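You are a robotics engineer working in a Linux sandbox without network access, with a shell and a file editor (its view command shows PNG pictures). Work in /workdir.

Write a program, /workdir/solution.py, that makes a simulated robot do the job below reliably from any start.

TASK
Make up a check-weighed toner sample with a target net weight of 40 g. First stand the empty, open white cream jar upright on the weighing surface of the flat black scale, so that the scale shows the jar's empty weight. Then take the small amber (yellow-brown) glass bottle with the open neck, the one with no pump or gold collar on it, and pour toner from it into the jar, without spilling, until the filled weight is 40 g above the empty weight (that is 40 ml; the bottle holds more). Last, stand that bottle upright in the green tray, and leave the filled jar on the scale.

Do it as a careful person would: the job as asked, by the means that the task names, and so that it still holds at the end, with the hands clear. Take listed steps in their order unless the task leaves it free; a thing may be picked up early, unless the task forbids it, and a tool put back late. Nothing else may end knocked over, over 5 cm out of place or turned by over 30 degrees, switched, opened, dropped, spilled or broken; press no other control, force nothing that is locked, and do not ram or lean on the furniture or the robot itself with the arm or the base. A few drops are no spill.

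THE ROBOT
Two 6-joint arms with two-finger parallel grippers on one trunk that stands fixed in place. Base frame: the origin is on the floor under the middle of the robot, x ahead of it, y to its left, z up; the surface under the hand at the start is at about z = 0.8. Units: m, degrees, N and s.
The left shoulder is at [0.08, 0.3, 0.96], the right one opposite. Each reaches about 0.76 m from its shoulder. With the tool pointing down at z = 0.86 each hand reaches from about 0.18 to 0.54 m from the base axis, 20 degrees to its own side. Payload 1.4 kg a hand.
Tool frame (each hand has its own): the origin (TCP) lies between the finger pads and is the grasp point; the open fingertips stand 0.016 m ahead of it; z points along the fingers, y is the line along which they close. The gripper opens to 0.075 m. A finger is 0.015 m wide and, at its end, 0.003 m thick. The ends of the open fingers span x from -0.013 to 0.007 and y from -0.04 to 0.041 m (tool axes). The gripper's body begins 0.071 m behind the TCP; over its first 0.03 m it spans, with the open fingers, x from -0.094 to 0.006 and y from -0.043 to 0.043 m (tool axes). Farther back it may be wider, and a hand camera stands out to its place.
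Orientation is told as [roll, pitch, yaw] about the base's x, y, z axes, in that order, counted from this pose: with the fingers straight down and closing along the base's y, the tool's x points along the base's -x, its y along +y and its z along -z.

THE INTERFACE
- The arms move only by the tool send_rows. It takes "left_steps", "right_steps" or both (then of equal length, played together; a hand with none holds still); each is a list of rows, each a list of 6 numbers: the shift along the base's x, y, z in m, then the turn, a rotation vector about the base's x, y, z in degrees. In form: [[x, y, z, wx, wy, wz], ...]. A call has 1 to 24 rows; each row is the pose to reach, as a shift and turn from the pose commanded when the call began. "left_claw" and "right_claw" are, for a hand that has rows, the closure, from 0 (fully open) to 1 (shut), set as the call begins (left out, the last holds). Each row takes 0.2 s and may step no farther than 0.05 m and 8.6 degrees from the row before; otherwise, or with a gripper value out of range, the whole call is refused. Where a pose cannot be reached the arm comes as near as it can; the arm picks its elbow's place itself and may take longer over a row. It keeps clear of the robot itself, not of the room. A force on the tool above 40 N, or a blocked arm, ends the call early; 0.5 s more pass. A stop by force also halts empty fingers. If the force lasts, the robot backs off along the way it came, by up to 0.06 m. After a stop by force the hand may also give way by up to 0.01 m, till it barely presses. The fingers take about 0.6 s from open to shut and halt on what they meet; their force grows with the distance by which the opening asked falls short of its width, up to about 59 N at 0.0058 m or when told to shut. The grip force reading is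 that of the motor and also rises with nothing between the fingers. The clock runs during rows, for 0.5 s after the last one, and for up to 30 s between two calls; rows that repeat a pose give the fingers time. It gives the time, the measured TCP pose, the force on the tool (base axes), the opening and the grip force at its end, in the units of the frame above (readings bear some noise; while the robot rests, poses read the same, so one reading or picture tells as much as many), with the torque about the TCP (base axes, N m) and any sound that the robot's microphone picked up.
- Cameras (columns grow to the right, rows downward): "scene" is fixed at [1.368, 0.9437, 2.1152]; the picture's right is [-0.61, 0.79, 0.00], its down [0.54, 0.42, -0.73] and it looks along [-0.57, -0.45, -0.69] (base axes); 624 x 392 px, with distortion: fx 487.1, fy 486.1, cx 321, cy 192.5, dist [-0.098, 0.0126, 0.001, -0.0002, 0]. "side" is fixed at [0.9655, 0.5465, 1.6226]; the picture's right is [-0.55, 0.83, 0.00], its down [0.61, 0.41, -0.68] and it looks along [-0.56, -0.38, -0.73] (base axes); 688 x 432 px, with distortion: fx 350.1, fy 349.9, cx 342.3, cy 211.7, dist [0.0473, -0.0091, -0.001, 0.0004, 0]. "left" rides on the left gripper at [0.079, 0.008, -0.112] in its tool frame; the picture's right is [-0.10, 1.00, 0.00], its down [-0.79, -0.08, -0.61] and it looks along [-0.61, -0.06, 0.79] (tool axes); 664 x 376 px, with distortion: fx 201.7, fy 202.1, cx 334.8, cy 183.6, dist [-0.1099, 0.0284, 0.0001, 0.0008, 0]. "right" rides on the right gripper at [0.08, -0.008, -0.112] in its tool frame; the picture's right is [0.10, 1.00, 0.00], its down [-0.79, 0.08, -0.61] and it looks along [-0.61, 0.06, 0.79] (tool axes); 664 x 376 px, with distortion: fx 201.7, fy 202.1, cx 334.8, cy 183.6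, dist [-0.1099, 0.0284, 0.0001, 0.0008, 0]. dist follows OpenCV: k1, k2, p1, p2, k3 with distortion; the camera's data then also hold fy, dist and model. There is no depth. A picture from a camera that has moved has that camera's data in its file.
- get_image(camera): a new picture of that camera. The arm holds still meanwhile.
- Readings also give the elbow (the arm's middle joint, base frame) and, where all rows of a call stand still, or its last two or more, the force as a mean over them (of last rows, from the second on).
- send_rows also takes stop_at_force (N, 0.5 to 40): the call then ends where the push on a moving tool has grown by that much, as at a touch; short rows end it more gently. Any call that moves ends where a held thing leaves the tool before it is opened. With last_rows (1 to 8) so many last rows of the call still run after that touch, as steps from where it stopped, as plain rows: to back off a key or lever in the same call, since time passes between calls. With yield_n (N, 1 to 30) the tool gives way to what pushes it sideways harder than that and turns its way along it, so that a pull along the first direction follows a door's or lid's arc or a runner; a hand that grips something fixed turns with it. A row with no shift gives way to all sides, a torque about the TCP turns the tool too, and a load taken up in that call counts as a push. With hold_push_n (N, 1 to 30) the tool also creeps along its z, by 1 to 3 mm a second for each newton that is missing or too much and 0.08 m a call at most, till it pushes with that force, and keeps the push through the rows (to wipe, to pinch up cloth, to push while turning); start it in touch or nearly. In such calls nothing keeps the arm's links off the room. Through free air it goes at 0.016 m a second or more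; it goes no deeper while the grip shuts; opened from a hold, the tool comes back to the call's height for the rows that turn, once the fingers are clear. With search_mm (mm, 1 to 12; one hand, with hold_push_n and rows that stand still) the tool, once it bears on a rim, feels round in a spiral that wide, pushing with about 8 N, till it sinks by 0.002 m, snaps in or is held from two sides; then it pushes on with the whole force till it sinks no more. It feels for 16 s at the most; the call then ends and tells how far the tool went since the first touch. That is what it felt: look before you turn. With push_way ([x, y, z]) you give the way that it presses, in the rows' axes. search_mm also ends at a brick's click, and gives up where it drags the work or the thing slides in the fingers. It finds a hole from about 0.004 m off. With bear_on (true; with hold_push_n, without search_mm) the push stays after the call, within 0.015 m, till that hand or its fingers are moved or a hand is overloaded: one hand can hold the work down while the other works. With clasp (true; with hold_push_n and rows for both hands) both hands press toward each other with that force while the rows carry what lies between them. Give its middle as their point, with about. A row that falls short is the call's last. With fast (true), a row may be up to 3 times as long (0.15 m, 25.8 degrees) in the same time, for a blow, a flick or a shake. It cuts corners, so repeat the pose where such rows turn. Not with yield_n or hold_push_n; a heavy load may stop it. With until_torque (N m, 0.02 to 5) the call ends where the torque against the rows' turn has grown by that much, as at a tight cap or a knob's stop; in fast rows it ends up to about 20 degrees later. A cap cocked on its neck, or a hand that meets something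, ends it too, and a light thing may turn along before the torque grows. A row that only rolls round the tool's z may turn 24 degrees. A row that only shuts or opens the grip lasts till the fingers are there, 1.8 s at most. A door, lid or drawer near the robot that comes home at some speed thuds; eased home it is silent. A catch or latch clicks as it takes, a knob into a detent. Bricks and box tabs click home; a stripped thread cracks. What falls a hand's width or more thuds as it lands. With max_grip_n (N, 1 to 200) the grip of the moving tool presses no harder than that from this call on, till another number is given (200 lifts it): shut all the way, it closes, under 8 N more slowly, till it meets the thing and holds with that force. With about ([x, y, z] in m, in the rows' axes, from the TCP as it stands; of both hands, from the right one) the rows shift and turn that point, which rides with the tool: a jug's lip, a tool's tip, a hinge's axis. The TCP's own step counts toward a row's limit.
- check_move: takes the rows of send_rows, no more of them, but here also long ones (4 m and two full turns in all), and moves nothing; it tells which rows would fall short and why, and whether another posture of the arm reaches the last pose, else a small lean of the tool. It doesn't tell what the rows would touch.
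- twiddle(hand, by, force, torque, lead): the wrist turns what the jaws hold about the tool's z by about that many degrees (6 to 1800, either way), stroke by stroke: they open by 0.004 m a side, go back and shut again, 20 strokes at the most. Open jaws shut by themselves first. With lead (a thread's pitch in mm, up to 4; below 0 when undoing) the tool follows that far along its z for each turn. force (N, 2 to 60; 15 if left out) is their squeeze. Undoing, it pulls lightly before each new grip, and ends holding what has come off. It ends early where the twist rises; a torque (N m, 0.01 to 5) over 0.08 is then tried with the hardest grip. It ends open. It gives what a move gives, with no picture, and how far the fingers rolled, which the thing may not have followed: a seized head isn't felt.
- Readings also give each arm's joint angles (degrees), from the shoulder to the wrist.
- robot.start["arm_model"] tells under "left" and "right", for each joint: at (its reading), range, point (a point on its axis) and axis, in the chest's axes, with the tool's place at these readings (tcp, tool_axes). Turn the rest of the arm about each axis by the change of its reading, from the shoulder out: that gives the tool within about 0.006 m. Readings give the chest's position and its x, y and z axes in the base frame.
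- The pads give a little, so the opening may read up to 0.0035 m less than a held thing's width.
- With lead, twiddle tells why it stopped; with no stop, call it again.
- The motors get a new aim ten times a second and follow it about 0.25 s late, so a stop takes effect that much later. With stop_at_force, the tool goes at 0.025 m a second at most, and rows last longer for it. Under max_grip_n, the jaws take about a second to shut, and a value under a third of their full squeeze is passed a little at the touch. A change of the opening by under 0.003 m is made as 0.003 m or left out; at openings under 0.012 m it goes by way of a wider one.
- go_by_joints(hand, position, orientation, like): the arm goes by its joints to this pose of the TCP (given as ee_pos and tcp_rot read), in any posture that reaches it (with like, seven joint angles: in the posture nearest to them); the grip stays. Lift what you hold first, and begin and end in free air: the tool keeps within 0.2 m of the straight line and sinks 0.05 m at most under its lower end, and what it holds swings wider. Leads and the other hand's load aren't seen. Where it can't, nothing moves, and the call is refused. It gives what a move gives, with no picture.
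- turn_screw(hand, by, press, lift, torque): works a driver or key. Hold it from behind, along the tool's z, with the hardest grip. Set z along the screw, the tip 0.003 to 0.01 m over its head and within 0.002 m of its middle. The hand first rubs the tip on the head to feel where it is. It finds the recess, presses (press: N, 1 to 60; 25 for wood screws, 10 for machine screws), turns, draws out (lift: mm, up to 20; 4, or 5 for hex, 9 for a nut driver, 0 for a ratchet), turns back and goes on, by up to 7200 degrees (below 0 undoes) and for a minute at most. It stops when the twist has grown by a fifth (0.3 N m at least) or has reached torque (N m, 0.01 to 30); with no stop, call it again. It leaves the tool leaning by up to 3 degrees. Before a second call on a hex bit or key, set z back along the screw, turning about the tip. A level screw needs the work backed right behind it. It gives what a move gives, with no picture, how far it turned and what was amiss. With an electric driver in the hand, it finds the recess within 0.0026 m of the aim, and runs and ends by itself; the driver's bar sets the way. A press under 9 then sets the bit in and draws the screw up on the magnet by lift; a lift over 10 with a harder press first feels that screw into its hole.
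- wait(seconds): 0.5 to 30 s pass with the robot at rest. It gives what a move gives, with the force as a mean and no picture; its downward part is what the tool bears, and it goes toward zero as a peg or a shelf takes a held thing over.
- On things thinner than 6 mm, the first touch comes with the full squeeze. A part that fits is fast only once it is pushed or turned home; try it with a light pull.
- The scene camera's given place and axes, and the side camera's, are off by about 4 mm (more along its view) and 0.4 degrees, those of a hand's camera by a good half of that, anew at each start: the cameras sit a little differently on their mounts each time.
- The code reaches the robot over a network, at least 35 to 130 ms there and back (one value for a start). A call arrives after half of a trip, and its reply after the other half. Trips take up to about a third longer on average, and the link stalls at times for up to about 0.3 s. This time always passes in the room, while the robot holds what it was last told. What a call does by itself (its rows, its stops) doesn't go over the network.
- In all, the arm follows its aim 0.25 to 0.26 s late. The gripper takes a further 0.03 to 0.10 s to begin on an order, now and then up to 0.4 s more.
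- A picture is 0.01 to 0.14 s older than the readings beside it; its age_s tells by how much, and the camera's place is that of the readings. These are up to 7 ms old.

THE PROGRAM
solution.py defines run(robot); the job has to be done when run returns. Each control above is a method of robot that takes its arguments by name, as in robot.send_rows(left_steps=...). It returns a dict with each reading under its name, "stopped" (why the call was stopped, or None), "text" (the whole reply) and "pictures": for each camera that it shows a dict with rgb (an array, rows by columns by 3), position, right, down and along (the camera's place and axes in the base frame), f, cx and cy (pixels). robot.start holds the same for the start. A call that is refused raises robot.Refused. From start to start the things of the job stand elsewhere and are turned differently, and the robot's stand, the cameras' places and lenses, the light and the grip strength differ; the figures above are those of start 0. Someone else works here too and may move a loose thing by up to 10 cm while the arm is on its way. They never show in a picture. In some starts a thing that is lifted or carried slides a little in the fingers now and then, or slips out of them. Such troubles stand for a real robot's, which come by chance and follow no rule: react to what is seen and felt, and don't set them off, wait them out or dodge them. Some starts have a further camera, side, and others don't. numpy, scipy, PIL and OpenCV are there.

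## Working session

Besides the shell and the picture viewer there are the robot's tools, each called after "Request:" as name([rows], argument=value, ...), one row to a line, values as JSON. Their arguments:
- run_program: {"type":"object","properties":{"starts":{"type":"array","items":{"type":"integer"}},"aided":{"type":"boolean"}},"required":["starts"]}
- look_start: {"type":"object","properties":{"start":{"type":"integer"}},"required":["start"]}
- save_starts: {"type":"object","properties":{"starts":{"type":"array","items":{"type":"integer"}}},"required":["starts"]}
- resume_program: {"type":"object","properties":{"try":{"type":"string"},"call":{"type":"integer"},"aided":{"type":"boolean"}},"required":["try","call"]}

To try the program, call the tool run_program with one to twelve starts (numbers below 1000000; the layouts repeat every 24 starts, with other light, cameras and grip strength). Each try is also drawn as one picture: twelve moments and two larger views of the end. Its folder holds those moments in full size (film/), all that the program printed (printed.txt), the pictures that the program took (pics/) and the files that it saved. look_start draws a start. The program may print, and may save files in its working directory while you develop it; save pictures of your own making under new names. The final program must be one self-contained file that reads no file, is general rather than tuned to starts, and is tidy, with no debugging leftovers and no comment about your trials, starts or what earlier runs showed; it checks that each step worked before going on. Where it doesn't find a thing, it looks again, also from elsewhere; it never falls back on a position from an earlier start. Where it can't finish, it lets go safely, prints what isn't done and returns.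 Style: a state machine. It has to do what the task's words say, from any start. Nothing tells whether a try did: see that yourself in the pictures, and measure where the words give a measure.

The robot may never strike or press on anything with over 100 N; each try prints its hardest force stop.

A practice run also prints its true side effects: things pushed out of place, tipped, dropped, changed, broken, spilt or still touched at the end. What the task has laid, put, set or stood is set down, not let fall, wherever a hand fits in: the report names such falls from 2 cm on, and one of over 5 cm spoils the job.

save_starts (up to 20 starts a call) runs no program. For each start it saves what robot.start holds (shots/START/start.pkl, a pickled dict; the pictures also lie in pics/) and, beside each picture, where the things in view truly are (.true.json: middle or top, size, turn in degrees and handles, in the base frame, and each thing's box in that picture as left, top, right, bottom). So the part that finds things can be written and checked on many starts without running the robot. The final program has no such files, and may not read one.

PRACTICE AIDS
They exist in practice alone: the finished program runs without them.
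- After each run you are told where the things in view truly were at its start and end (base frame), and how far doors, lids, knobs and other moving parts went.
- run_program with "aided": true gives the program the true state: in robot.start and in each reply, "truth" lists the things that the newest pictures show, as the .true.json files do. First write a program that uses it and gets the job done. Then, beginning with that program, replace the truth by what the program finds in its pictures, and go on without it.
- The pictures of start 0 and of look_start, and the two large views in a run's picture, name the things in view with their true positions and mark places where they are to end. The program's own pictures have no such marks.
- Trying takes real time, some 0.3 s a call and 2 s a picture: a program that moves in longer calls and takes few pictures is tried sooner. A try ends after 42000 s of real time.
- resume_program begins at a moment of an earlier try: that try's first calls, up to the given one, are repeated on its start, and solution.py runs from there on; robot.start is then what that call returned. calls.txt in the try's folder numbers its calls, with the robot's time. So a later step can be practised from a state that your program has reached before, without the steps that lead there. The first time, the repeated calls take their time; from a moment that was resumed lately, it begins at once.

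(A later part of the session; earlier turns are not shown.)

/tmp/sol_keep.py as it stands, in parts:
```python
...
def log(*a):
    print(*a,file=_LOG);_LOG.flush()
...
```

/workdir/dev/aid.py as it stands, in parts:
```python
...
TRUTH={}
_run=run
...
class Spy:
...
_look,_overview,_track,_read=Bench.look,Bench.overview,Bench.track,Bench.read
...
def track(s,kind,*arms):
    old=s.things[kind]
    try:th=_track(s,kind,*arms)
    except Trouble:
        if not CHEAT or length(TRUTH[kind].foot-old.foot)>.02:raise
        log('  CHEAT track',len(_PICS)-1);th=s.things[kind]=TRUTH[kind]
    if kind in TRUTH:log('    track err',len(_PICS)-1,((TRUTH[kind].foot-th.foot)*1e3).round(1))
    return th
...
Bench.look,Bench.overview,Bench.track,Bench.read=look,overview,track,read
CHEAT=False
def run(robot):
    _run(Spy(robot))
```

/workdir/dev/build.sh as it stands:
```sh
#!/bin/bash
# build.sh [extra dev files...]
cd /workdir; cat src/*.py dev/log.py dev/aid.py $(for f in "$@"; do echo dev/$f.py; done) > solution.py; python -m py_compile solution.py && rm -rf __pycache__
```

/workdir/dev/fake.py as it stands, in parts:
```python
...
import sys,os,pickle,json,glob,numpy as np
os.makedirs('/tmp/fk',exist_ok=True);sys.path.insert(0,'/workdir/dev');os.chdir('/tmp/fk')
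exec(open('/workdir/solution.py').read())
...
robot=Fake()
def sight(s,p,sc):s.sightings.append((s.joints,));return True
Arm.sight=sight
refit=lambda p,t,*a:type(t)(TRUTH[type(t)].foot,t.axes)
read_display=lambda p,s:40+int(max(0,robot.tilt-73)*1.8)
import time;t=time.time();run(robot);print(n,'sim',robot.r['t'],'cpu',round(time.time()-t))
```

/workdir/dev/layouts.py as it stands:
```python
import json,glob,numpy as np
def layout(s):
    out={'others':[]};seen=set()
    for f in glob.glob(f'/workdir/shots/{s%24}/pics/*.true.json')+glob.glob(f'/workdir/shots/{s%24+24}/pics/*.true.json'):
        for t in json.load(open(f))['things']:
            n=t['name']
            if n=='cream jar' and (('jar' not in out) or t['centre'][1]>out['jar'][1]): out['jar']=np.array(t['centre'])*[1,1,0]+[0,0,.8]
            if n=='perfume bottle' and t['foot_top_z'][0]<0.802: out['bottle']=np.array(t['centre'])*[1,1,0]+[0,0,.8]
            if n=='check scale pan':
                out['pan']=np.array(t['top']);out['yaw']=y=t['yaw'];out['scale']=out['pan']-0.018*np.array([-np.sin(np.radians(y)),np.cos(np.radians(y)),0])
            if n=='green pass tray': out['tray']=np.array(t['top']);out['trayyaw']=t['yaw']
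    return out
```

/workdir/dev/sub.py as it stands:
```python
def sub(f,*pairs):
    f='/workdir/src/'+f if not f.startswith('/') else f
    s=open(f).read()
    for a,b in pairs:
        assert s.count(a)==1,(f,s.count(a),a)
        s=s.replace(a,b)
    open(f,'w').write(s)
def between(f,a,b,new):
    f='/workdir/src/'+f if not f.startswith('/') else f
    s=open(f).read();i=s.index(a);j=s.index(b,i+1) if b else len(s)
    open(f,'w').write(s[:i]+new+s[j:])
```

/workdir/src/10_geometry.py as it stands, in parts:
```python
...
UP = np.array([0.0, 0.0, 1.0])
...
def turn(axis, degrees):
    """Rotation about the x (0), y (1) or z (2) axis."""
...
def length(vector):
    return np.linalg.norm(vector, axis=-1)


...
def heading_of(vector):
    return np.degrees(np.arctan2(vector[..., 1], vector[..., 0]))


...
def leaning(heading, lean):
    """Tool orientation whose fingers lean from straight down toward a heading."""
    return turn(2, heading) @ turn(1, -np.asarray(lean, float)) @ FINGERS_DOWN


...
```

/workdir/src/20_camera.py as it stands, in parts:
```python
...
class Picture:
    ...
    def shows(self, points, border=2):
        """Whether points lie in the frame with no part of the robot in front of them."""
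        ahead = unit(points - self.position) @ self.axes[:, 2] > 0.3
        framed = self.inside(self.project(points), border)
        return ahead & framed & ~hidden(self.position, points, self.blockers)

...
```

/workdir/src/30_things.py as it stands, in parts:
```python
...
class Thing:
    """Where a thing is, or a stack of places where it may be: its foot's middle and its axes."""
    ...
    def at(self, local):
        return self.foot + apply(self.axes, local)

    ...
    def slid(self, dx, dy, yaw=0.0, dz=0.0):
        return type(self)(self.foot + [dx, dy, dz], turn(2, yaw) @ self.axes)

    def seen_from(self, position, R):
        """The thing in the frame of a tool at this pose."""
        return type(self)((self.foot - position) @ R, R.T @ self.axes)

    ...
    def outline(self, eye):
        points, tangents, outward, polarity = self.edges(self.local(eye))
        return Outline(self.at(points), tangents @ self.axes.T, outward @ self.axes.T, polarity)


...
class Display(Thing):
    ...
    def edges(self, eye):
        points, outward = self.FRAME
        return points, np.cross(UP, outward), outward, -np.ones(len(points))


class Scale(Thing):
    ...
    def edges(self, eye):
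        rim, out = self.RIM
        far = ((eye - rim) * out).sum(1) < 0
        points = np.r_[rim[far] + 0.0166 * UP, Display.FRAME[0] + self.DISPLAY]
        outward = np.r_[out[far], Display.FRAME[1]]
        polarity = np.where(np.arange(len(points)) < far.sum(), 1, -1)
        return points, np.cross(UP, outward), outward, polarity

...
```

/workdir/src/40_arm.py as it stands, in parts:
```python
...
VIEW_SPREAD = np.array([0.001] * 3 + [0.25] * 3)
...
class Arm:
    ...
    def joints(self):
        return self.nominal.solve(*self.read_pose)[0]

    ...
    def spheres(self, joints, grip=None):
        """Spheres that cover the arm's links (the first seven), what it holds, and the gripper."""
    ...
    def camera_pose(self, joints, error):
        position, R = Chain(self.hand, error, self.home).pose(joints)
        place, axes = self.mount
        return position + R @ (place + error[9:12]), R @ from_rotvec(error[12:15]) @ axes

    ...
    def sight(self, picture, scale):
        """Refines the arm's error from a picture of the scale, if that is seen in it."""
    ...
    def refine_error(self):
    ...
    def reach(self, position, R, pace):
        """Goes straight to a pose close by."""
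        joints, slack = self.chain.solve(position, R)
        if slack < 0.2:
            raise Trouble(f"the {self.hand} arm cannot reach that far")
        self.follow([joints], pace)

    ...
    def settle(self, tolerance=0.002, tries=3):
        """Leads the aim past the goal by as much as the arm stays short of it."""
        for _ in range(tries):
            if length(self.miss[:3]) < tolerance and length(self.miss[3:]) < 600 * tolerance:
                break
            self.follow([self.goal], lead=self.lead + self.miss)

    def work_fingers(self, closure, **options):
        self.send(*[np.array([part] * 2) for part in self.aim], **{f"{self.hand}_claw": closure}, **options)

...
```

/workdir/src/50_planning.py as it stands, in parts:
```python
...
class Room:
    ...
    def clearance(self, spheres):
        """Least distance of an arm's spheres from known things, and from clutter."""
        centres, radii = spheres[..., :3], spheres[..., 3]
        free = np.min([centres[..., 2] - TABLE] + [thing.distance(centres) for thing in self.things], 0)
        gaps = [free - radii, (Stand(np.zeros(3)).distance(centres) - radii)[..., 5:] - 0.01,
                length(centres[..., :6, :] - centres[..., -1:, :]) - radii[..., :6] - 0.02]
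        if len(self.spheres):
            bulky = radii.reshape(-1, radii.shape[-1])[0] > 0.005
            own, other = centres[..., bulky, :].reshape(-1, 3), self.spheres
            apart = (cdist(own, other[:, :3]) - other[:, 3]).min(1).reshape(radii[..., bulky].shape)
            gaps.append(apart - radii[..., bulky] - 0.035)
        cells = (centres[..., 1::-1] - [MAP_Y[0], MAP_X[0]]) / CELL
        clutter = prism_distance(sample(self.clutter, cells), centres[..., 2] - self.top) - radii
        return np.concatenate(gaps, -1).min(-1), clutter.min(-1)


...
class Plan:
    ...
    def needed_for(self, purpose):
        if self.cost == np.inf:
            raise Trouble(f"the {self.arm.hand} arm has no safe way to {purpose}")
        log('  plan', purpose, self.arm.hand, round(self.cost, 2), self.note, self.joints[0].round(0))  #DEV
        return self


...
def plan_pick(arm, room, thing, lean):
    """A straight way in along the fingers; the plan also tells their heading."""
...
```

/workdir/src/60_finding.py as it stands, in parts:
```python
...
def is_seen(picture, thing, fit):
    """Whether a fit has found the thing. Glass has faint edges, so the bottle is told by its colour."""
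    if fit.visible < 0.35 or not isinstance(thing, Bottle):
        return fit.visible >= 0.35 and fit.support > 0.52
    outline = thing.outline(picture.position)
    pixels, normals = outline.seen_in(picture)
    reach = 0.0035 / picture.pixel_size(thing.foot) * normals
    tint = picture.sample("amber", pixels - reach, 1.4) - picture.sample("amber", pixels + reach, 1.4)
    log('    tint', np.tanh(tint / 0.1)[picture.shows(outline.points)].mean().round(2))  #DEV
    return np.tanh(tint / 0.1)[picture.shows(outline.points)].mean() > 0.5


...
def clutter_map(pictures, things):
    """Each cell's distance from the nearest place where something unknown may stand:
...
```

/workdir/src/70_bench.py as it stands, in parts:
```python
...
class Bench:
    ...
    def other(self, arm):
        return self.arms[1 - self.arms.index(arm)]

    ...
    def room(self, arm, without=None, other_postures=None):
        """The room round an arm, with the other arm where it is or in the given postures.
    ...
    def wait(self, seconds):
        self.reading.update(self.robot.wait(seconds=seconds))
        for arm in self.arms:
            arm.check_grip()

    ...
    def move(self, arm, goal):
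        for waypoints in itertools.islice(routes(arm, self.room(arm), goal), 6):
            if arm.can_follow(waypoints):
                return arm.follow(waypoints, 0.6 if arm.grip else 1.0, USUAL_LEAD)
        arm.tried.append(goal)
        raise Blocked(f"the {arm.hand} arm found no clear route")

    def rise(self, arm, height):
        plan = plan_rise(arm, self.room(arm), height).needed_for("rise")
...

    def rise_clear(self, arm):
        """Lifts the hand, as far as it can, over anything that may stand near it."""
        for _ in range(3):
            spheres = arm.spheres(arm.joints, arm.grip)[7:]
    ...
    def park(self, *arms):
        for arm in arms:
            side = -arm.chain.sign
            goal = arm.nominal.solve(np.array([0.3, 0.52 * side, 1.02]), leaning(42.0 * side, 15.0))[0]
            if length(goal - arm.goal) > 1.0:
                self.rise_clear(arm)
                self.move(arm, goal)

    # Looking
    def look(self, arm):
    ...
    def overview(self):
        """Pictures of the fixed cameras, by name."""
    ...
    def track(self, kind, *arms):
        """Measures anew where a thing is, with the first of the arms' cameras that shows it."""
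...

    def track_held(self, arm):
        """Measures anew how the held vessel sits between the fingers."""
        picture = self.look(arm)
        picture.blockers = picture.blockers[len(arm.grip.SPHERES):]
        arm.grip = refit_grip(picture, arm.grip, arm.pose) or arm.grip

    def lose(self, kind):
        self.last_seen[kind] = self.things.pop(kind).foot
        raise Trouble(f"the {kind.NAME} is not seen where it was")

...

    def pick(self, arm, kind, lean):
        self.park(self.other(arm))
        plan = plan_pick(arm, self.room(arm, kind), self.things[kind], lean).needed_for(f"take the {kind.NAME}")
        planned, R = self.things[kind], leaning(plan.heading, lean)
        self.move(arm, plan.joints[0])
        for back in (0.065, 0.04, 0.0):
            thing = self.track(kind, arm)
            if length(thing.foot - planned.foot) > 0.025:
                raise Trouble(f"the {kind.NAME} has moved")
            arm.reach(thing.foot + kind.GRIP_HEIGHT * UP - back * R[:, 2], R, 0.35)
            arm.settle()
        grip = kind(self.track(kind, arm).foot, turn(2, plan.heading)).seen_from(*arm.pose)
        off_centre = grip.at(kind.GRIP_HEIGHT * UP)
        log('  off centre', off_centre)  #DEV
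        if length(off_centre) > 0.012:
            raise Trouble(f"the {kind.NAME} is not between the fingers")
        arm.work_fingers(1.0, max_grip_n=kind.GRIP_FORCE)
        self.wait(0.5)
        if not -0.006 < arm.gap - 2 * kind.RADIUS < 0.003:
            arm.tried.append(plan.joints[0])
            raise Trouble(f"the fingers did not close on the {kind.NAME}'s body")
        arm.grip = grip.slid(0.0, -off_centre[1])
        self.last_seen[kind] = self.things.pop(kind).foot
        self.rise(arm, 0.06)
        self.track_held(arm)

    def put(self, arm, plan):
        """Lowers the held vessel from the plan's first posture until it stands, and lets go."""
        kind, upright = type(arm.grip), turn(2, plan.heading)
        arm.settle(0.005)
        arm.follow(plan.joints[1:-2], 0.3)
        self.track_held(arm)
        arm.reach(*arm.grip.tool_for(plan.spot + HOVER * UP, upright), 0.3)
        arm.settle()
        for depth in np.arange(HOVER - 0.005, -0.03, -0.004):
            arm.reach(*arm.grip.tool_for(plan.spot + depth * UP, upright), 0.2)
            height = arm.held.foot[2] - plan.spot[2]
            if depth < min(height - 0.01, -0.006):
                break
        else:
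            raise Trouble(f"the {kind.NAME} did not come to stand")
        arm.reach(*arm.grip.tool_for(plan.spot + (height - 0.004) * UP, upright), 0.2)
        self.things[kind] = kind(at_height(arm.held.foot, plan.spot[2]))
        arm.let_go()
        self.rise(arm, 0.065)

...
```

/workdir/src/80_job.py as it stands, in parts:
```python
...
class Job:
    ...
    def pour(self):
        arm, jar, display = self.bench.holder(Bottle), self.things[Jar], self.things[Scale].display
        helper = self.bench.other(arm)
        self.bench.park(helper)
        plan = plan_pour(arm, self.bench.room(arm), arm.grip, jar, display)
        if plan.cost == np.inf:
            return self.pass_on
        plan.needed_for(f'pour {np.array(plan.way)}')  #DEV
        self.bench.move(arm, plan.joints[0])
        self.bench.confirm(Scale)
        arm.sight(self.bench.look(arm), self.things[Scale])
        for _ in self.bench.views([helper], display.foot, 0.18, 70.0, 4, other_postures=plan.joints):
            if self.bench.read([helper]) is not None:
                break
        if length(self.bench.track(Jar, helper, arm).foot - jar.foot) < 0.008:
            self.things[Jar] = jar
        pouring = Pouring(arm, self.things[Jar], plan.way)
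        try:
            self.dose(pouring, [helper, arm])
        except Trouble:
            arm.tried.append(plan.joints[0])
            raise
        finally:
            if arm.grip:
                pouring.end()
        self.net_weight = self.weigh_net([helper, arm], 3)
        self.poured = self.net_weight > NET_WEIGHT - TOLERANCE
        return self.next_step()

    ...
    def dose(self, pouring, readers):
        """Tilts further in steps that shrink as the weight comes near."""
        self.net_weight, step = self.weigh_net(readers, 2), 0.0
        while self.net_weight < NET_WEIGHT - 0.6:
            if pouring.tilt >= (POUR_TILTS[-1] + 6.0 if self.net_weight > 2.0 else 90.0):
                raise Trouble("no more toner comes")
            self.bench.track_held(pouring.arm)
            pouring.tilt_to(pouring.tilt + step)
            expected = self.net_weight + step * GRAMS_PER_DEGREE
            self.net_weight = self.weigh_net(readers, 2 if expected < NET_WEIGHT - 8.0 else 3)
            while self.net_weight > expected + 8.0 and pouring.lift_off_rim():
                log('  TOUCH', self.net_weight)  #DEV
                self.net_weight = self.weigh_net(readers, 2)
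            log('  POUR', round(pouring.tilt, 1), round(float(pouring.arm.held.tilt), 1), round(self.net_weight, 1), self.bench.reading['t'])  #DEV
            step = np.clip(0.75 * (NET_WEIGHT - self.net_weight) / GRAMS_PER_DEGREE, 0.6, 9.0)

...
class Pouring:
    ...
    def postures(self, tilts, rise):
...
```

```bash
cd /workdir/dev && python - <<'E'
from sub import *
sub('60_finding.py',("[picture.shows(outline.points)].mean() > 0.5","[picture.shows(outline.points)].mean() > 0.3"))
between('70_bench.py','    def track_held(','    def lose(','''    def track_held(self, arm, tolerance=0.0):
        """Measures how the held vessel sits between the fingers; a change under the tolerance is ignored."""
        picture, ends = self.look(arm), [0 * UP, arm.grip.HEIGHT * UP]
        picture.blockers = picture.blockers[len(arm.grip.SPHERES):]
        grip = refit_grip(picture, arm.grip, arm.pose)
        if grip and length(grip.at(ends) - arm.grip.at(ends)).max() > tolerance:
            arm.grip = grip

''')
between('70_bench.py','    def pick(','    def put(','''    def approach(self, arm, kind, R):
        """Brings the open fingers round a vessel, steered by the hand's camera; gives where it is."""
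        planned = self.things[kind]
        for back in (0.065, 0.04, 0.0):
            thing = self.track(kind, arm)
            if length(thing.foot - planned.foot) > 0.025:
                self.lose(kind)
            arm.reach(thing.foot + kind.GRIP_HEIGHT * UP - back * R[:, 2], R, 0.35)
            arm.settle()
        return self.track(kind, arm).foot

    def pick(self, arm, kind, lean):
        self.park(self.other(arm))
        plan = plan_pick(arm, self.room(arm, kind), self.things[kind], lean).needed_for(f"take the {kind.NAME}")
        self.move(arm, plan.joints[0])
        with arm.trying(plan):
            foot = self.approach(arm, kind, leaning(plan.heading, lean))
            grip = kind(foot, turn(2, plan.heading)).seen_from(*arm.pose)
            off_centre = grip.at(kind.GRIP_HEIGHT * UP)
            log('  off centre', off_centre)  #DEV
            if length(off_centre) < 0.012:
                arm.work_fingers(1.0, max_grip_n=kind.GRIP_FORCE)
                self.wait(0.5)
            if not -0.006 < arm.gap - 2 * kind.RADIUS < 0.003:
                self.lose(kind)
        arm.grip = grip.slid(0.0, -off_centre[1])
        self.last_seen[kind] = self.things.pop(kind).foot
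        self.rise(arm, 0.06)
        self.track_held(arm)

''')
sub('40_arm.py',('''    def work_fingers(self''','''    @contextlib.contextmanager
    def trying(self, plan):
        """If what follows goes wrong, later plans prefer other postures."""
        try:
            yield
        except Trouble:
            self.tried.append(plan.joints[0])
            raise

    def work_fingers(self'''))
sub('80_job.py',('''        try:
            self.dose(pouring, [helper, arm])
        except Trouble:
            arm.tried.append(plan.joints[0])
            raise
''','''        try:
            with arm.trying(plan):
                self.dose(pouring, [helper, arm])
'''),("self.bench.track_held(pouring.arm)","self.bench.track_held(pouring.arm, 0.005 if step else 0.0)"))
sub('/workdir/dev/fake.py',("""def sight(s,p,sc):s.sightings.append((s.joints,));return True
Arm.sight=sight
""","""def sight(s,p,sc):
    s.sightings.append((s.joints,sc,Thing(*s.camera_pose(s.joints,np.zeros(18))).seen_from(*TRUTH[Scale].pose),np.diag(VIEW_SPREAD**-2)));s.refine_error()
Arm.sight=sight
recognise=lambda p,g,_:TRUTH[type(g)]
refit_grip=lambda p,g,pose:g
Bench.confirm=lambda s,k:None
Bench.map_clutter=lambda s:setattr(s,'clutter',clutter_map(s.overview().values(),s.things.values()))
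"""))
sub('/workdir/dev/aid.py',("""    old=s.things[kind]
    try:th=_track(s,kind,*arms)
    except Trouble:
        if not CHEAT or length(TRUTH[kind].foot-old.foot)>.02:raise
        log('  CHEAT track',len(_PICS)-1);th=s.things[kind]=TRUTH[kind]
""","""    th=_track(s,kind,*arms)
"""),("""CHEAT=False
def run(robot):
    _run(Spy(robot))""","""_find,_mapc=Bench.find,Bench.map_clutter
def find(s,kind):
    _find(s,kind);th=s.things[kind]
    log('  FOUND',kind.NAME,len(_PICS)-1,th.foot,round(float(heading_of(th.axes[:,0]))),*((((TRUTH[kind].foot-th.foot)*1e3).round(),round(float(heading_of(TRUTH[kind].axes[:,0])))) if kind in TRUTH else ()))
def map_clutter(s):
    _mapc(s);pickle.dump((s.clutter,{k.NAME:v.pose for k,v in s.things.items()},TRUTH.get('others',{})),open('clutter%d.pkl'%len(_PICS),'wb'))
    if Scale in TRUTH:log('  scale err',((TRUTH[Scale].foot-s.things[Scale].foot)*1e3).round(1))
Bench.find,Bench.map_clutter=find,map_clutter
class Enough(Exception):pass
def run(robot):
    t=_time.time()
    try:_run(Spy(robot))
    except Enough:print('dry end')
    log('END real',round(_time.time()-t),'cpu',round(_time.process_time()),'pics',len(_PICS))"""))
E
cat > dry.py <<'E'
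_approach=Bench.approach
def approach(s,arm,kind,R):
    f=_approach(s,arm,kind,R)
    if kind is Bottle:raise Enough
    return f
Bench.approach=approach
E
./build.sh && python fake.py 0 && grep -v '^   [lr] ' /tmp/fk/log.txt | grep -v '    read' | head -120
```

```text
The empty jar weighs 40 g.
Done: the jar on the scale holds 40 g, and the bottle stands in the tray.
0 sim 222.1 cpu 8
STATE clear_view 0.0
  plan rise left 0.93 (16, 66, -8) [ 0. 25. 90. 65. 90. -0.]
  plan rise right 0.93 (15, 64, -8) [-0. 26. 90. 65. 90. -0.]
STATE find_scale 9.0
  guess scale [0.405 0.15  0.8  ] 0.12
  plan view left 0.23 (24, 82, 59) [23. -2. 98. 64. 90. -0.]
  FOUND scale -1 [0.4121 0.1466 0.8   ] -95 [0. 0. 0.] -95
STATE calibrate 12.2
  plan view left 0.49 (14, 60, 41) [24. 19. 77. 74. 90. -0.]
  plan view left 0.94 (12, 124, 36) [  21.   14.   84.   69.   75. -106.]
  plan view left 0.73 (13, 124, 40) [ 26.  14.  91.  60. 105. 105.]
  plan view left 1.7 (32, 83, 38) [  9. -34. 143.  25.  68. -80.]
  plan view left 1.76 (40, 116, 36) [ 29. -17. 135.  12.  94.  63.]
  plan view left 2.3 (6, 112, 39) [ 13.  36.  62.  82.  90. 109.]
  plan view right 0.97 (15, 113, 40) [ 50.  39.  53.  48.  89. -61.]
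  plan view right 1.18 (12, 113, 69) [54. 35. 48. 67. 91. 62.]
  plan view right 1.72 (12, 83, 37) [ 65.  46.  52.  50. 131. 106.]
  plan view right 1.83 (63, 112, 41) [ 52.  11. 103.  25.  90.   0.]
  plan view right 2.11 (14, 127, 43) [  41.   40.   62.   45.   50. -104.]
  plan view right 3.06 (42, 118, 34) [ 61.  10. 110.  13. 108.  76.]
  align scene 0.45 1.0 [-0.6 -0.4  0.1 -0.1  0.3  0.1]
  align side 0.55 1.0 [ 1.6 -0.2 -1.2 -0.  -0.3  0.1]
STATE find_things 77.2
  guess tray [0.74  0.145 0.8  ] 0.49
  plan view left 0.32 (26, 111, 38) [ 15.  40.  66.  24.  92. -59.]
  FOUND tray -1 [0.731 0.15  0.8  ] 70 [0. 0. 0.] 70
  guess bottle [0.37  0.385 0.8  ] 0.67
  plan view left 0.23 (44, 48, 51) [-15. -18. 124.  44.  90.   0.]
  FOUND bottle -1 [0.366 0.388 0.8  ] 0 [0. 0. 0.] 0
  guess jar [ 0.345 -0.165  0.8  ] 0.3
  plan view left 0.23 (31, 109, 35) [59. 33. 71. 47. 90.  0.]
  FOUND jar -1 [ 0.33  -0.179  0.8  ] 0 [0. 0. 0.] 0
STATE pick_jar 95.8
  plan take the jar left 0.0 (25, 18, 56) [61. 34. 74. 43. 90.  0.]
    track err -1 [0. 0. 0.]
    track err -1 [0. 0. 0.]
    track err -1 [0. 0. 0.]
    track err -1 [0. 0. 0.]
  off centre [0. 0. 0.]
  plan rise left 0.0 (20, 22, 63) [61. 49. 65. 36. 90.  0.]
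STATE place_jar 106.7
  plan put left 0.25 (58, 10, 84) [ 23.  13. 109.  27.  90.  -0.]
  plan rise left 0.01 (59, 4, 88) [ 23.  16. 114.  20.  90.  -0.]
    track err -1 [0. 0. 0.]
STATE weigh_empty 125.1
  plan view left 0.08 (42, 32, 66) [ 25.  17. 107.  46.  94.  26.]
STATE pick_bottle 129.6
  plan take the bottle left 0.11 (26, 22, 28) [-53. -12. 139.  37.  35. -71.]
    track err -1 [0. 0. 0.]
    track err -1 [0. 0. 0.]
    track err -1 [0. 0. 0.]
    track err -1 [0. 0. 0.]
  off centre [-0.  0.  0.]
  plan rise left 0.0 (28, 23, 36) [-34.  -2. 147.  -2.  44. -44.]
STATE pour 142.9
  plan pour [76.  0.  0.  0.] left 0.28 (19, 4, 108) [20. 29. 82. 69. 88. 96.]
  plan view right 1.42 (44, 35, 53) [ 67.  13.  93.  44.  93. -54.]
    track err -1 [0. 0. 0.]
  POUR 58.0 58.0 0.0 160.5
  POUR 67.0 67.0 0.0 163.1
  POUR 76.0 76.0 5.0 165.7
  POUR 85.0 85.0 21.0 168.3
  POUR 92.1 92.1 34.0 171.4
  POUR 94.4 94.4 38.0 173.9
  POUR 95.1 95.1 39.0 176.2
  POUR 95.7 95.7 40.0 178.5
STATE place_bottle 182.4
  plan put left 0.01 (12, 18, 66) [12. 59. 49. 16. 90.  0.]
  plan rise left 0.0 (12, 16, 69) [12. 61. 54.  9. 90.  0.]
    track err -1 [0. 0. 0.]
STATE check_result 210.6
  plan view left 0.08 (42, 32, 66) [ 25.  17. 107.  46.  94.  26.]
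  plan rise left 0.0 (29, 42, 87) [ 25.  16. 104.  51.  94.  26.]
END real 8 cpu 11 pics 0
```

```bash
cd /workdir/dev && sed -i "s#os.makedirs('/tmp/fk',exist_ok=True)#os.makedirs('/tmp/fk'+sys.argv[1],exist_ok=True)#; s#os.chdir('/tmp/fk')#os.chdir('/tmp/fk'+sys.argv[1])#" fake.py && seq 0 23 | OMP_NUM_THREADS=1 xargs -P2 -I{} sh -c 'python fake.py {} > /tmp/fk{}.out 2>&1'; for i in $(seq 0 23); do grep -v "empty jar" /tmp/fk$i.out | cut -c1-110 | tr '\n' '|'; echo; grep -E "plan (take|put|pour)" /tmp/fk$i/log.txt | sed 's/ \[[^]]*\]$//; s/  plan //' | tr '\n' ';'; echo; done
```

```text
Done: the jar on the scale holds 40 g, and the bottle stands in the tray.|0 sim 222.1 cpu 9|
take the jar left 0.0 (25, 18, 56);put left 0.25 (58, 10, 84);take the bottle left 0.11 (26, 22, 28);pour [76.  0.  0.  0.] left 0.28 (19, 4, 108);put left 0.01 (12, 18, 66);
Done: the jar on the scale holds 40 g, and the bottle stands in the tray.|1 sim 259.5 cpu 10|
take the jar left 0.0 (18, 18, 81);put left 0.25 (37, 10, 107);take the bottle left 0.07 (37, 12, 93);pour [ 64.   0. -10.   0.] left 0.36 (10, 4, 88);put left 0.08 (11, 16, 61);
Done: the jar on the scale holds 40 g, and the bottle stands in the tray.|2 sim 239.5 cpu 10|
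take the jar right 0.0 (53, 18, 95);put right 0.25 (22, 10, 96);take the bottle left 0.0 (27, 22, 35);pour [ 76.   0. -10.   0.] left 0.32 (16, 4, 96);put left 0.08 (12, 18, 66);
Done: the jar on the scale holds 40 g, and the bottle stands in the tray.|3 sim 230.3 cpu 9|
take the jar left 0.0 (34, 18, 103);put left 0.25 (47, 10, 113);take the bottle left 0.01 (19, 22, 23);pour [ 68.   0. -10.   0.] left 0.32 (19, 4, 85);put left 0.14 (9, 18, 64);
Done: the jar on the scale holds 40 g, and the bottle stands in the tray.|4 sim 261.7 cpu 9|
take the jar left 0.0 (32, 18, 57);put left 0.25 (55, 10, 118);take the bottle left 0.0 (24, 24, 18);pour [72.  0.  0.  0.] left 0.28 (13, 4, 96);put left 0.05 (13, 18, 73);
Done: the jar on the scale holds 40 g, and the bottle stands in the tray.|5 sim 222.7 cpu 9|
take the jar right 0.0 (48, 18, 43);put right 0.25 (57, 10, 119);take the bottle right 0.0 (33, 22, 82);pour [280.   0.   0.   0.] right 0.28 (12, 4, 71);put right 0.13 (9, 14, 52);
Done: the jar on the scale holds 40 g, and the bottle stands in the tray.|6 sim 234.9 cpu 9|
take the jar right 0.0 (27, 19, 84);put right 0.25 (25, 10, 92);take the bottle left 0.08 (12, 12, 35);pour [ 72.      0.    -40.      0.007] left 1.89 (5, 4, 97);put left 0.01 (14, 16, 30);
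Done: the jar on the scale holds 40 g, and the bottle stands in the tray.|7 sim 257.7 cpu 9|
take the jar left 0.0 (17, 18, 73);put left 0.25 (40, 10, 109);take the bottle right 0.01 (42, 15, 115);pour [292.   0.   0.   0.] right 0.28 (19, 4, 42);put right 0.0 (12, 18, 62);
Done: the jar on the scale holds 40 g, and the bottle stands in the tray.|8 sim 249.5 cpu 11|
take the jar left 0.0 (35, 18, 44);put left 0.25 (55, 10, 104);take the bottle right 0.0 (41, 22, 41);pour [304.   0.   0.   0.] right 0.28 (15, 4, 50);put right 0.01 (19, 18, 61);
Done: the jar on the scale holds 40 g, and the bottle stands in the tray.|9 sim 268.1 cpu 9|
take the jar left 0.31 (21, 19, 14);put left 0.25 (60, 10, 61);take the bottle left 0.14 (33, 22, 15);pour [68.  0.  0.  0.] left 0.28 (12, 4, 40);put left 0.01 (14, 16, 69);
Done: the jar on the scale holds 40 g, and the bottle stands in the tray.|10 sim 267.1 cpu 9|
take the jar right 0.81 (29, 17, 2);put right 0.25 (38, 10, 109);take the bottle right 0.0 (21, 33, 37);pour [284.   0.   0.   0.] right 0.28 (14, 4, 64);put right 0.01 (12, 18, 27);
Done: the jar on the scale holds 40 g, and the bottle stands in the tray.|11 sim 243.7 cpu 10|
take the jar right 0.02 (30, 18, 19);put right 0.25 (56, 10, 120);take the bottle left 0.0 (23, 22, 45);pour [ 52.   0. -10.   0.] left 0.32 (20, 4, 87);put left 0.02 (11, 18, 65);
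Done: the jar on the scale holds 40 g, and the bottle stands in the tray.|12 sim 227.5 cpu 9|
take the jar right 0.0 (54, 18, 72);put right 0.25 (57, 10, 121);take the bottle right 0.0 (49, 22, 58);pour [276.   0.   0.   0.] right 0.28 (12, 4, 97);put right 0.26 (9, 14, 37);
Done: the jar on the scale holds 40 g, and the bottle stands in the tray.|13 sim 231.9 cpu 9|
take the jar right 0.0 (32, 18, 36);put right 0.25 (41, 10, 110);take the bottle left 0.1 (19, 18, 15);pour [72.  0.  0.  0.] left 0.28 (15, 4, 100);put left 0.01 (14, 18, 73);
Done: the jar on the scale holds 40 g, and the bottle stands in the tray.|14 sim 226.7 cpu 10|
take the jar right 0.0 (46, 19, 108);put right 0.25 (23, 10, 125);take the bottle left 0.0 (45, 22, 98);pour [ 68.   0. -10.   0.] left 0.32 (14, 4, 82);put left 0.02 (15, 14, 72);
Done: the jar on the scale holds 40 g, and the bottle stands in the tray.|15 sim 233.3 cpu 9|
take the jar right 0.0 (52, 18, 19);put right 0.25 (34, 10, 86);take the bottle left 0.02 (17, 22, 20);pour [ 76.   0. -10.   0.] left 0.33 (11, 4, 89);put left 0.05 (12, 18, 55);
Done: the jar on the scale holds 40 g, and the bottle stands in the tray.|16 sim 222.9 cpu 9|
take the jar right 0.24 (7, 20, 44);put right 0.36 (11, 10, 31);take the bottle left 1.28 (16, 12, -7);pour [ 64.      0.    -30.      0.007] left 0.8 (12, 8, 36);put left 0.04 (13, 16, 35);
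Done: the jar on the scale holds 40 g, and the bottle stands in the tray.|17 sim 262.9 cpu 9|
take the jar left 0.0 (53, 18, 16);put left 0.25 (60, 10, 74);take the bottle right 0.02 (54, 16, 32);pour [312.   0.   0.   0.] right 0.28 (14, 4, 30);put right 0.01 (13, 18, 16);
Done: the jar on the scale holds 40 g, and the bottle stands in the tray.|18 sim 275.3 cpu 9|
take the jar left 0.0 (42, 18, 50);put left 0.25 (58, 10, 115);take the bottle left 0.04 (19, 18, 27);pour [64.  0.  0.  0.] left 0.28 (13, 4, 104);put left 0.0 (12, 18, 80);
Done: the jar on the scale holds 40 g, and the bottle stands in the tray.|19 sim 227.3 cpu 9|
take the jar right 0.0 (17, 19, 76);put right 0.34 (9, 10, 23);take the bottle left 0.07 (18, 12, 63);pour [ 72.      0.    -30.      0.007] left 1.39 (4, 8, 74);put left 0.08 (10, 16, 16);
Done: the jar on the scale holds 40 g, and the bottle stands in the tray.|20 sim 264.1 cpu 9|
take the jar left 0.0 (39, 18, 70);put left 0.25 (60, 10, 106);take the bottle left 0.14 (25, 18, 17);pour [60.  0.  0.  0.] left 0.28 (17, 4, 94);put left 0.0 (20, 15, 80);
Done: the jar on the scale holds 40 g, and the bottle stands in the tray.|21 sim 237.7 cpu 8|
take the jar right 0.0 (52, 18, 59);put right 0.25 (59, 10, 126);take the bottle right 0.07 (24, 12, 70);pour [268.   0.   0.   0.] right 0.28 (14, 4, 109);put right 0.11 (11, 15, 52);
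Done: the jar on the scale holds 40 g, and the bottle stands in the tray.|22 sim 236.1 cpu 9|
take the jar right 0.0 (50, 18, 77);put right 0.25 (36, 10, 120);take the bottle right 1.02 (10, 22, -3);pour [284.   0.  10.   0.] right 0.33 (11, 4, 83);put right 0.13 (12, 18, 19);
place_bottle: the right arm found no clear route|recover: the right arm found no clear route|recover: the right arm found no clear route|Done: the jar on the scale holds 40 g, and the bottle stands in the tray.|23 sim 242.1 cpu 10|
take the jar right 0.0 (34, 19, 24);put right 0.25 (19, 10, 88);take the bottle left 0.0 (32, 22, 64);pour [76.  0.  0.  0.] left 0.28 (16, 4, 100);put left 0.03 (10, 18, 64);
```

```bash
cd /workdir/dev && grep -v '    read' /tmp/fk23/log.txt | grep -A45 'STATE pour' | cut -c1-150
```

```text
STATE pour 160.7
  plan pour [76.  0.  0.  0.] left 0.28 (16, 4, 100) [20. 36. 72. 72. 88. 96.]
   l t=166.1 n=24 p=[0.4577 0.1125 0.9433] miss=[ -8.1  -3.3 -24.3   0.5   3.2   0.6] lead=[0. 0. 5.] gap=0.041999999999999996 
   l t=167.1 n=2 p=[0.4496 0.1092 0.924 ] miss=[ 0. -0. -5.  0. -0.  0.] lead=[0. 0. 5.] gap=0.041999999999999996 
  plan view right 1.07 (55, 33, 42) [ 71.  26.  97.  18. 123. -27.]
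  route lacks 0.011221174161024958
   r t=172.5 n=24 p=[0.3074 0.09   1.004 ] miss=[  5.1  24.1 -68.4 -11.7  -2.8   3.5] lead=[0. 0. 5.] gap=0.075 
   r t=173.7 n=3 p=[0.3125 0.1141 0.9406] miss=[ 0.  0. -5.  0.  0. -0.] lead=[0. 0. 5.] gap=0.075 
    track err -1 [0. 0. 0.]
   l t=175.7 n=2 p=[0.4496 0.1092 0.9045] miss=[ 0.   0.  -0.5  0.   0.  -0. ] lead=[ 0. -0.  0.] gap=0.041999999999999996 
  POUR 58.0 58.0 0.0 176.7
   l t=178.3 n=5 p=[0.4491 0.1073 0.9017] miss=[ 0.  0. -0.  0. -0.  0.] lead=[ 0. -0.  0.] gap=0.041999999999999996 
  POUR 67.0 67.0 0.0 179.3
   l t=180.9 n=5 p=[0.4489 0.1063 0.9009] miss=[ 0.  0. -0.  0. -0. -0.] lead=[ 0. -0.  0.] gap=0.041999999999999996 
  POUR 76.0 76.0 5.0 181.9
   l t=183.5 n=5 p=[0.4486 0.1054 0.9013] miss=[ 0.  0. -0.  0. -0. -0.] lead=[ 0. -0.  0.] gap=0.041999999999999996 
  POUR 85.0 85.0 21.0 184.5
   l t=186.1 n=5 p=[0.4482 0.1038 0.9027] miss=[ 0.  0. -0.  0. -0. -0.] lead=[ 0. -0.  0.] gap=0.041999999999999996 
  POUR 92.1 92.1 34.0 187.6
   l t=188.6 n=2 p=[0.4482 0.1036 0.9034] miss=[ 0.  0. -0.  0.  0. -0.] lead=[ 0. -0.  0.] gap=0.041999999999999996 
  POUR 94.4 94.4 38.0 190.1
   l t=190.9 n=1 p=[0.4482 0.1035 0.9036] miss=[ 0.  0. -0.  0. -0. -0.] lead=[ 0. -0.  0.] gap=0.041999999999999996 
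  POUR 95.1 95.1 39.0 192.4
   l t=193.2 n=1 p=[0.4481 0.1035 0.9038] miss=[ 0.  0. -0.  0.  0. -0.] lead=[ 0. -0.  0.] gap=0.041999999999999996 
  POUR 95.7 95.7 40.0 194.7
   l t=197.1 n=9 p=[0.4496 0.1092 0.919 ] miss=[ 0.  0. -0.  0. -0. -0.] lead=[ 0. -0.  0.] gap=0.041999999999999996 
STATE place_bottle 198.6
  plan rise right 0.0 (55, 23, 49) [ 71.  25.  96.  19. 123. -27.]
   r t=200.0 n=4 p=[0.3125 0.1141 0.9683] miss=[  0.   0. -10.   0.   0.  -0.] lead=[ 0.  0. 10.] gap=0.075 
TROUBLE the right arm found no clear route
STATE recover 200.0
  plan rise left 0.45 (5, 17, 112) [20. 36. 68. 77. 88. 96.]
   l t=202.2 n=8 p=[0.4496 0.1092 0.9766] miss=[  0.   0. -10.   0.  -0.  -0.] lead=[ 0. -0. 10.] gap=0.041999999999999996 
TROUBLE the right arm found no clear route
STATE recover 202.2
TROUBLE the right arm found no clear route
STATE recover 202.2
   r t=207.6 n=24 p=[ 0.343  -0.5252  1.0777] miss=[-43.    5.2 -57.7   1.9  13.5   0.1] lead=[0. 0. 5.] gap=0.075 
   r t=208.8 n=3 p=[ 0.3   -0.52   1.025] miss=[ 0.  0. -5. -0.  0. -0.] lead=[0. 0. 5.] gap=0.075 
STATE place_bottle 208.8
  plan put left 0.03 (10, 18, 64) [ 5. 61. 46. 17. 90.  0.]
   l t=214.2 n=24 p=[0.7135 0.2182 0.911 ] miss=[20.  17.9 -7.   5.7 -4.9 -3.2] lead=[0. 0. 5.] gap=0.041999999999999996 
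   l t=215.4 n=3 p=[0.7335 0.2362 0.909 ] miss=[ 0. -0. -5. -0.  0.  0.] lead=[0. 0. 5.] gap=0.041999999999999996 
   l t=216.2 n=1 p=[0.7335 0.2362 0.904 ] miss=[ 0.  0.  0.  0. -0. -0.] lead=[ 0. -0. -0.] gap=0.041999999999999996 
   l t=217.8 n=5 p=[0.7335 0.2362 0.879 ] miss=[ 0.  0.  0. -0. -0. -0.] lead=[ 0. -0. -0.] gap=0.041999999999999996 
   l t=219.2 n=4 p=[0.7335 0.2362 0.861 ] miss=[ 0.  0.  0.  0.  0. -0.] lead=[ 0. -0. -0.] gap=0.041999999999999996 
```

```bash
cd /workdir/dev && python - <<'E'
from sub import *
sub('50_planning.py',("gaps.append(apart - radii[..., bulky] - 0.035)","gaps.append((apart - radii[..., bulky] - 0.01) / 2)"))
sub('70_bench.py',('''            if length(goal - arm.goal) > 1.0:
                self.rise_clear(arm)
''','''            if length(goal - arm.goal) > 1.0:
                if min(self.room(arm).clearance(arm.spheres(arm.joints, arm.grip))) < 0.02:
                    self.rise_clear(arm)
'''))
E
./build.sh; python fake.py 23; ./build.sh dry
```

```text
The empty jar weighs 40 g.
Done: the jar on the scale holds 40 g, and the bottle stands in the tray.
23 sim 236.3 cpu 9
```

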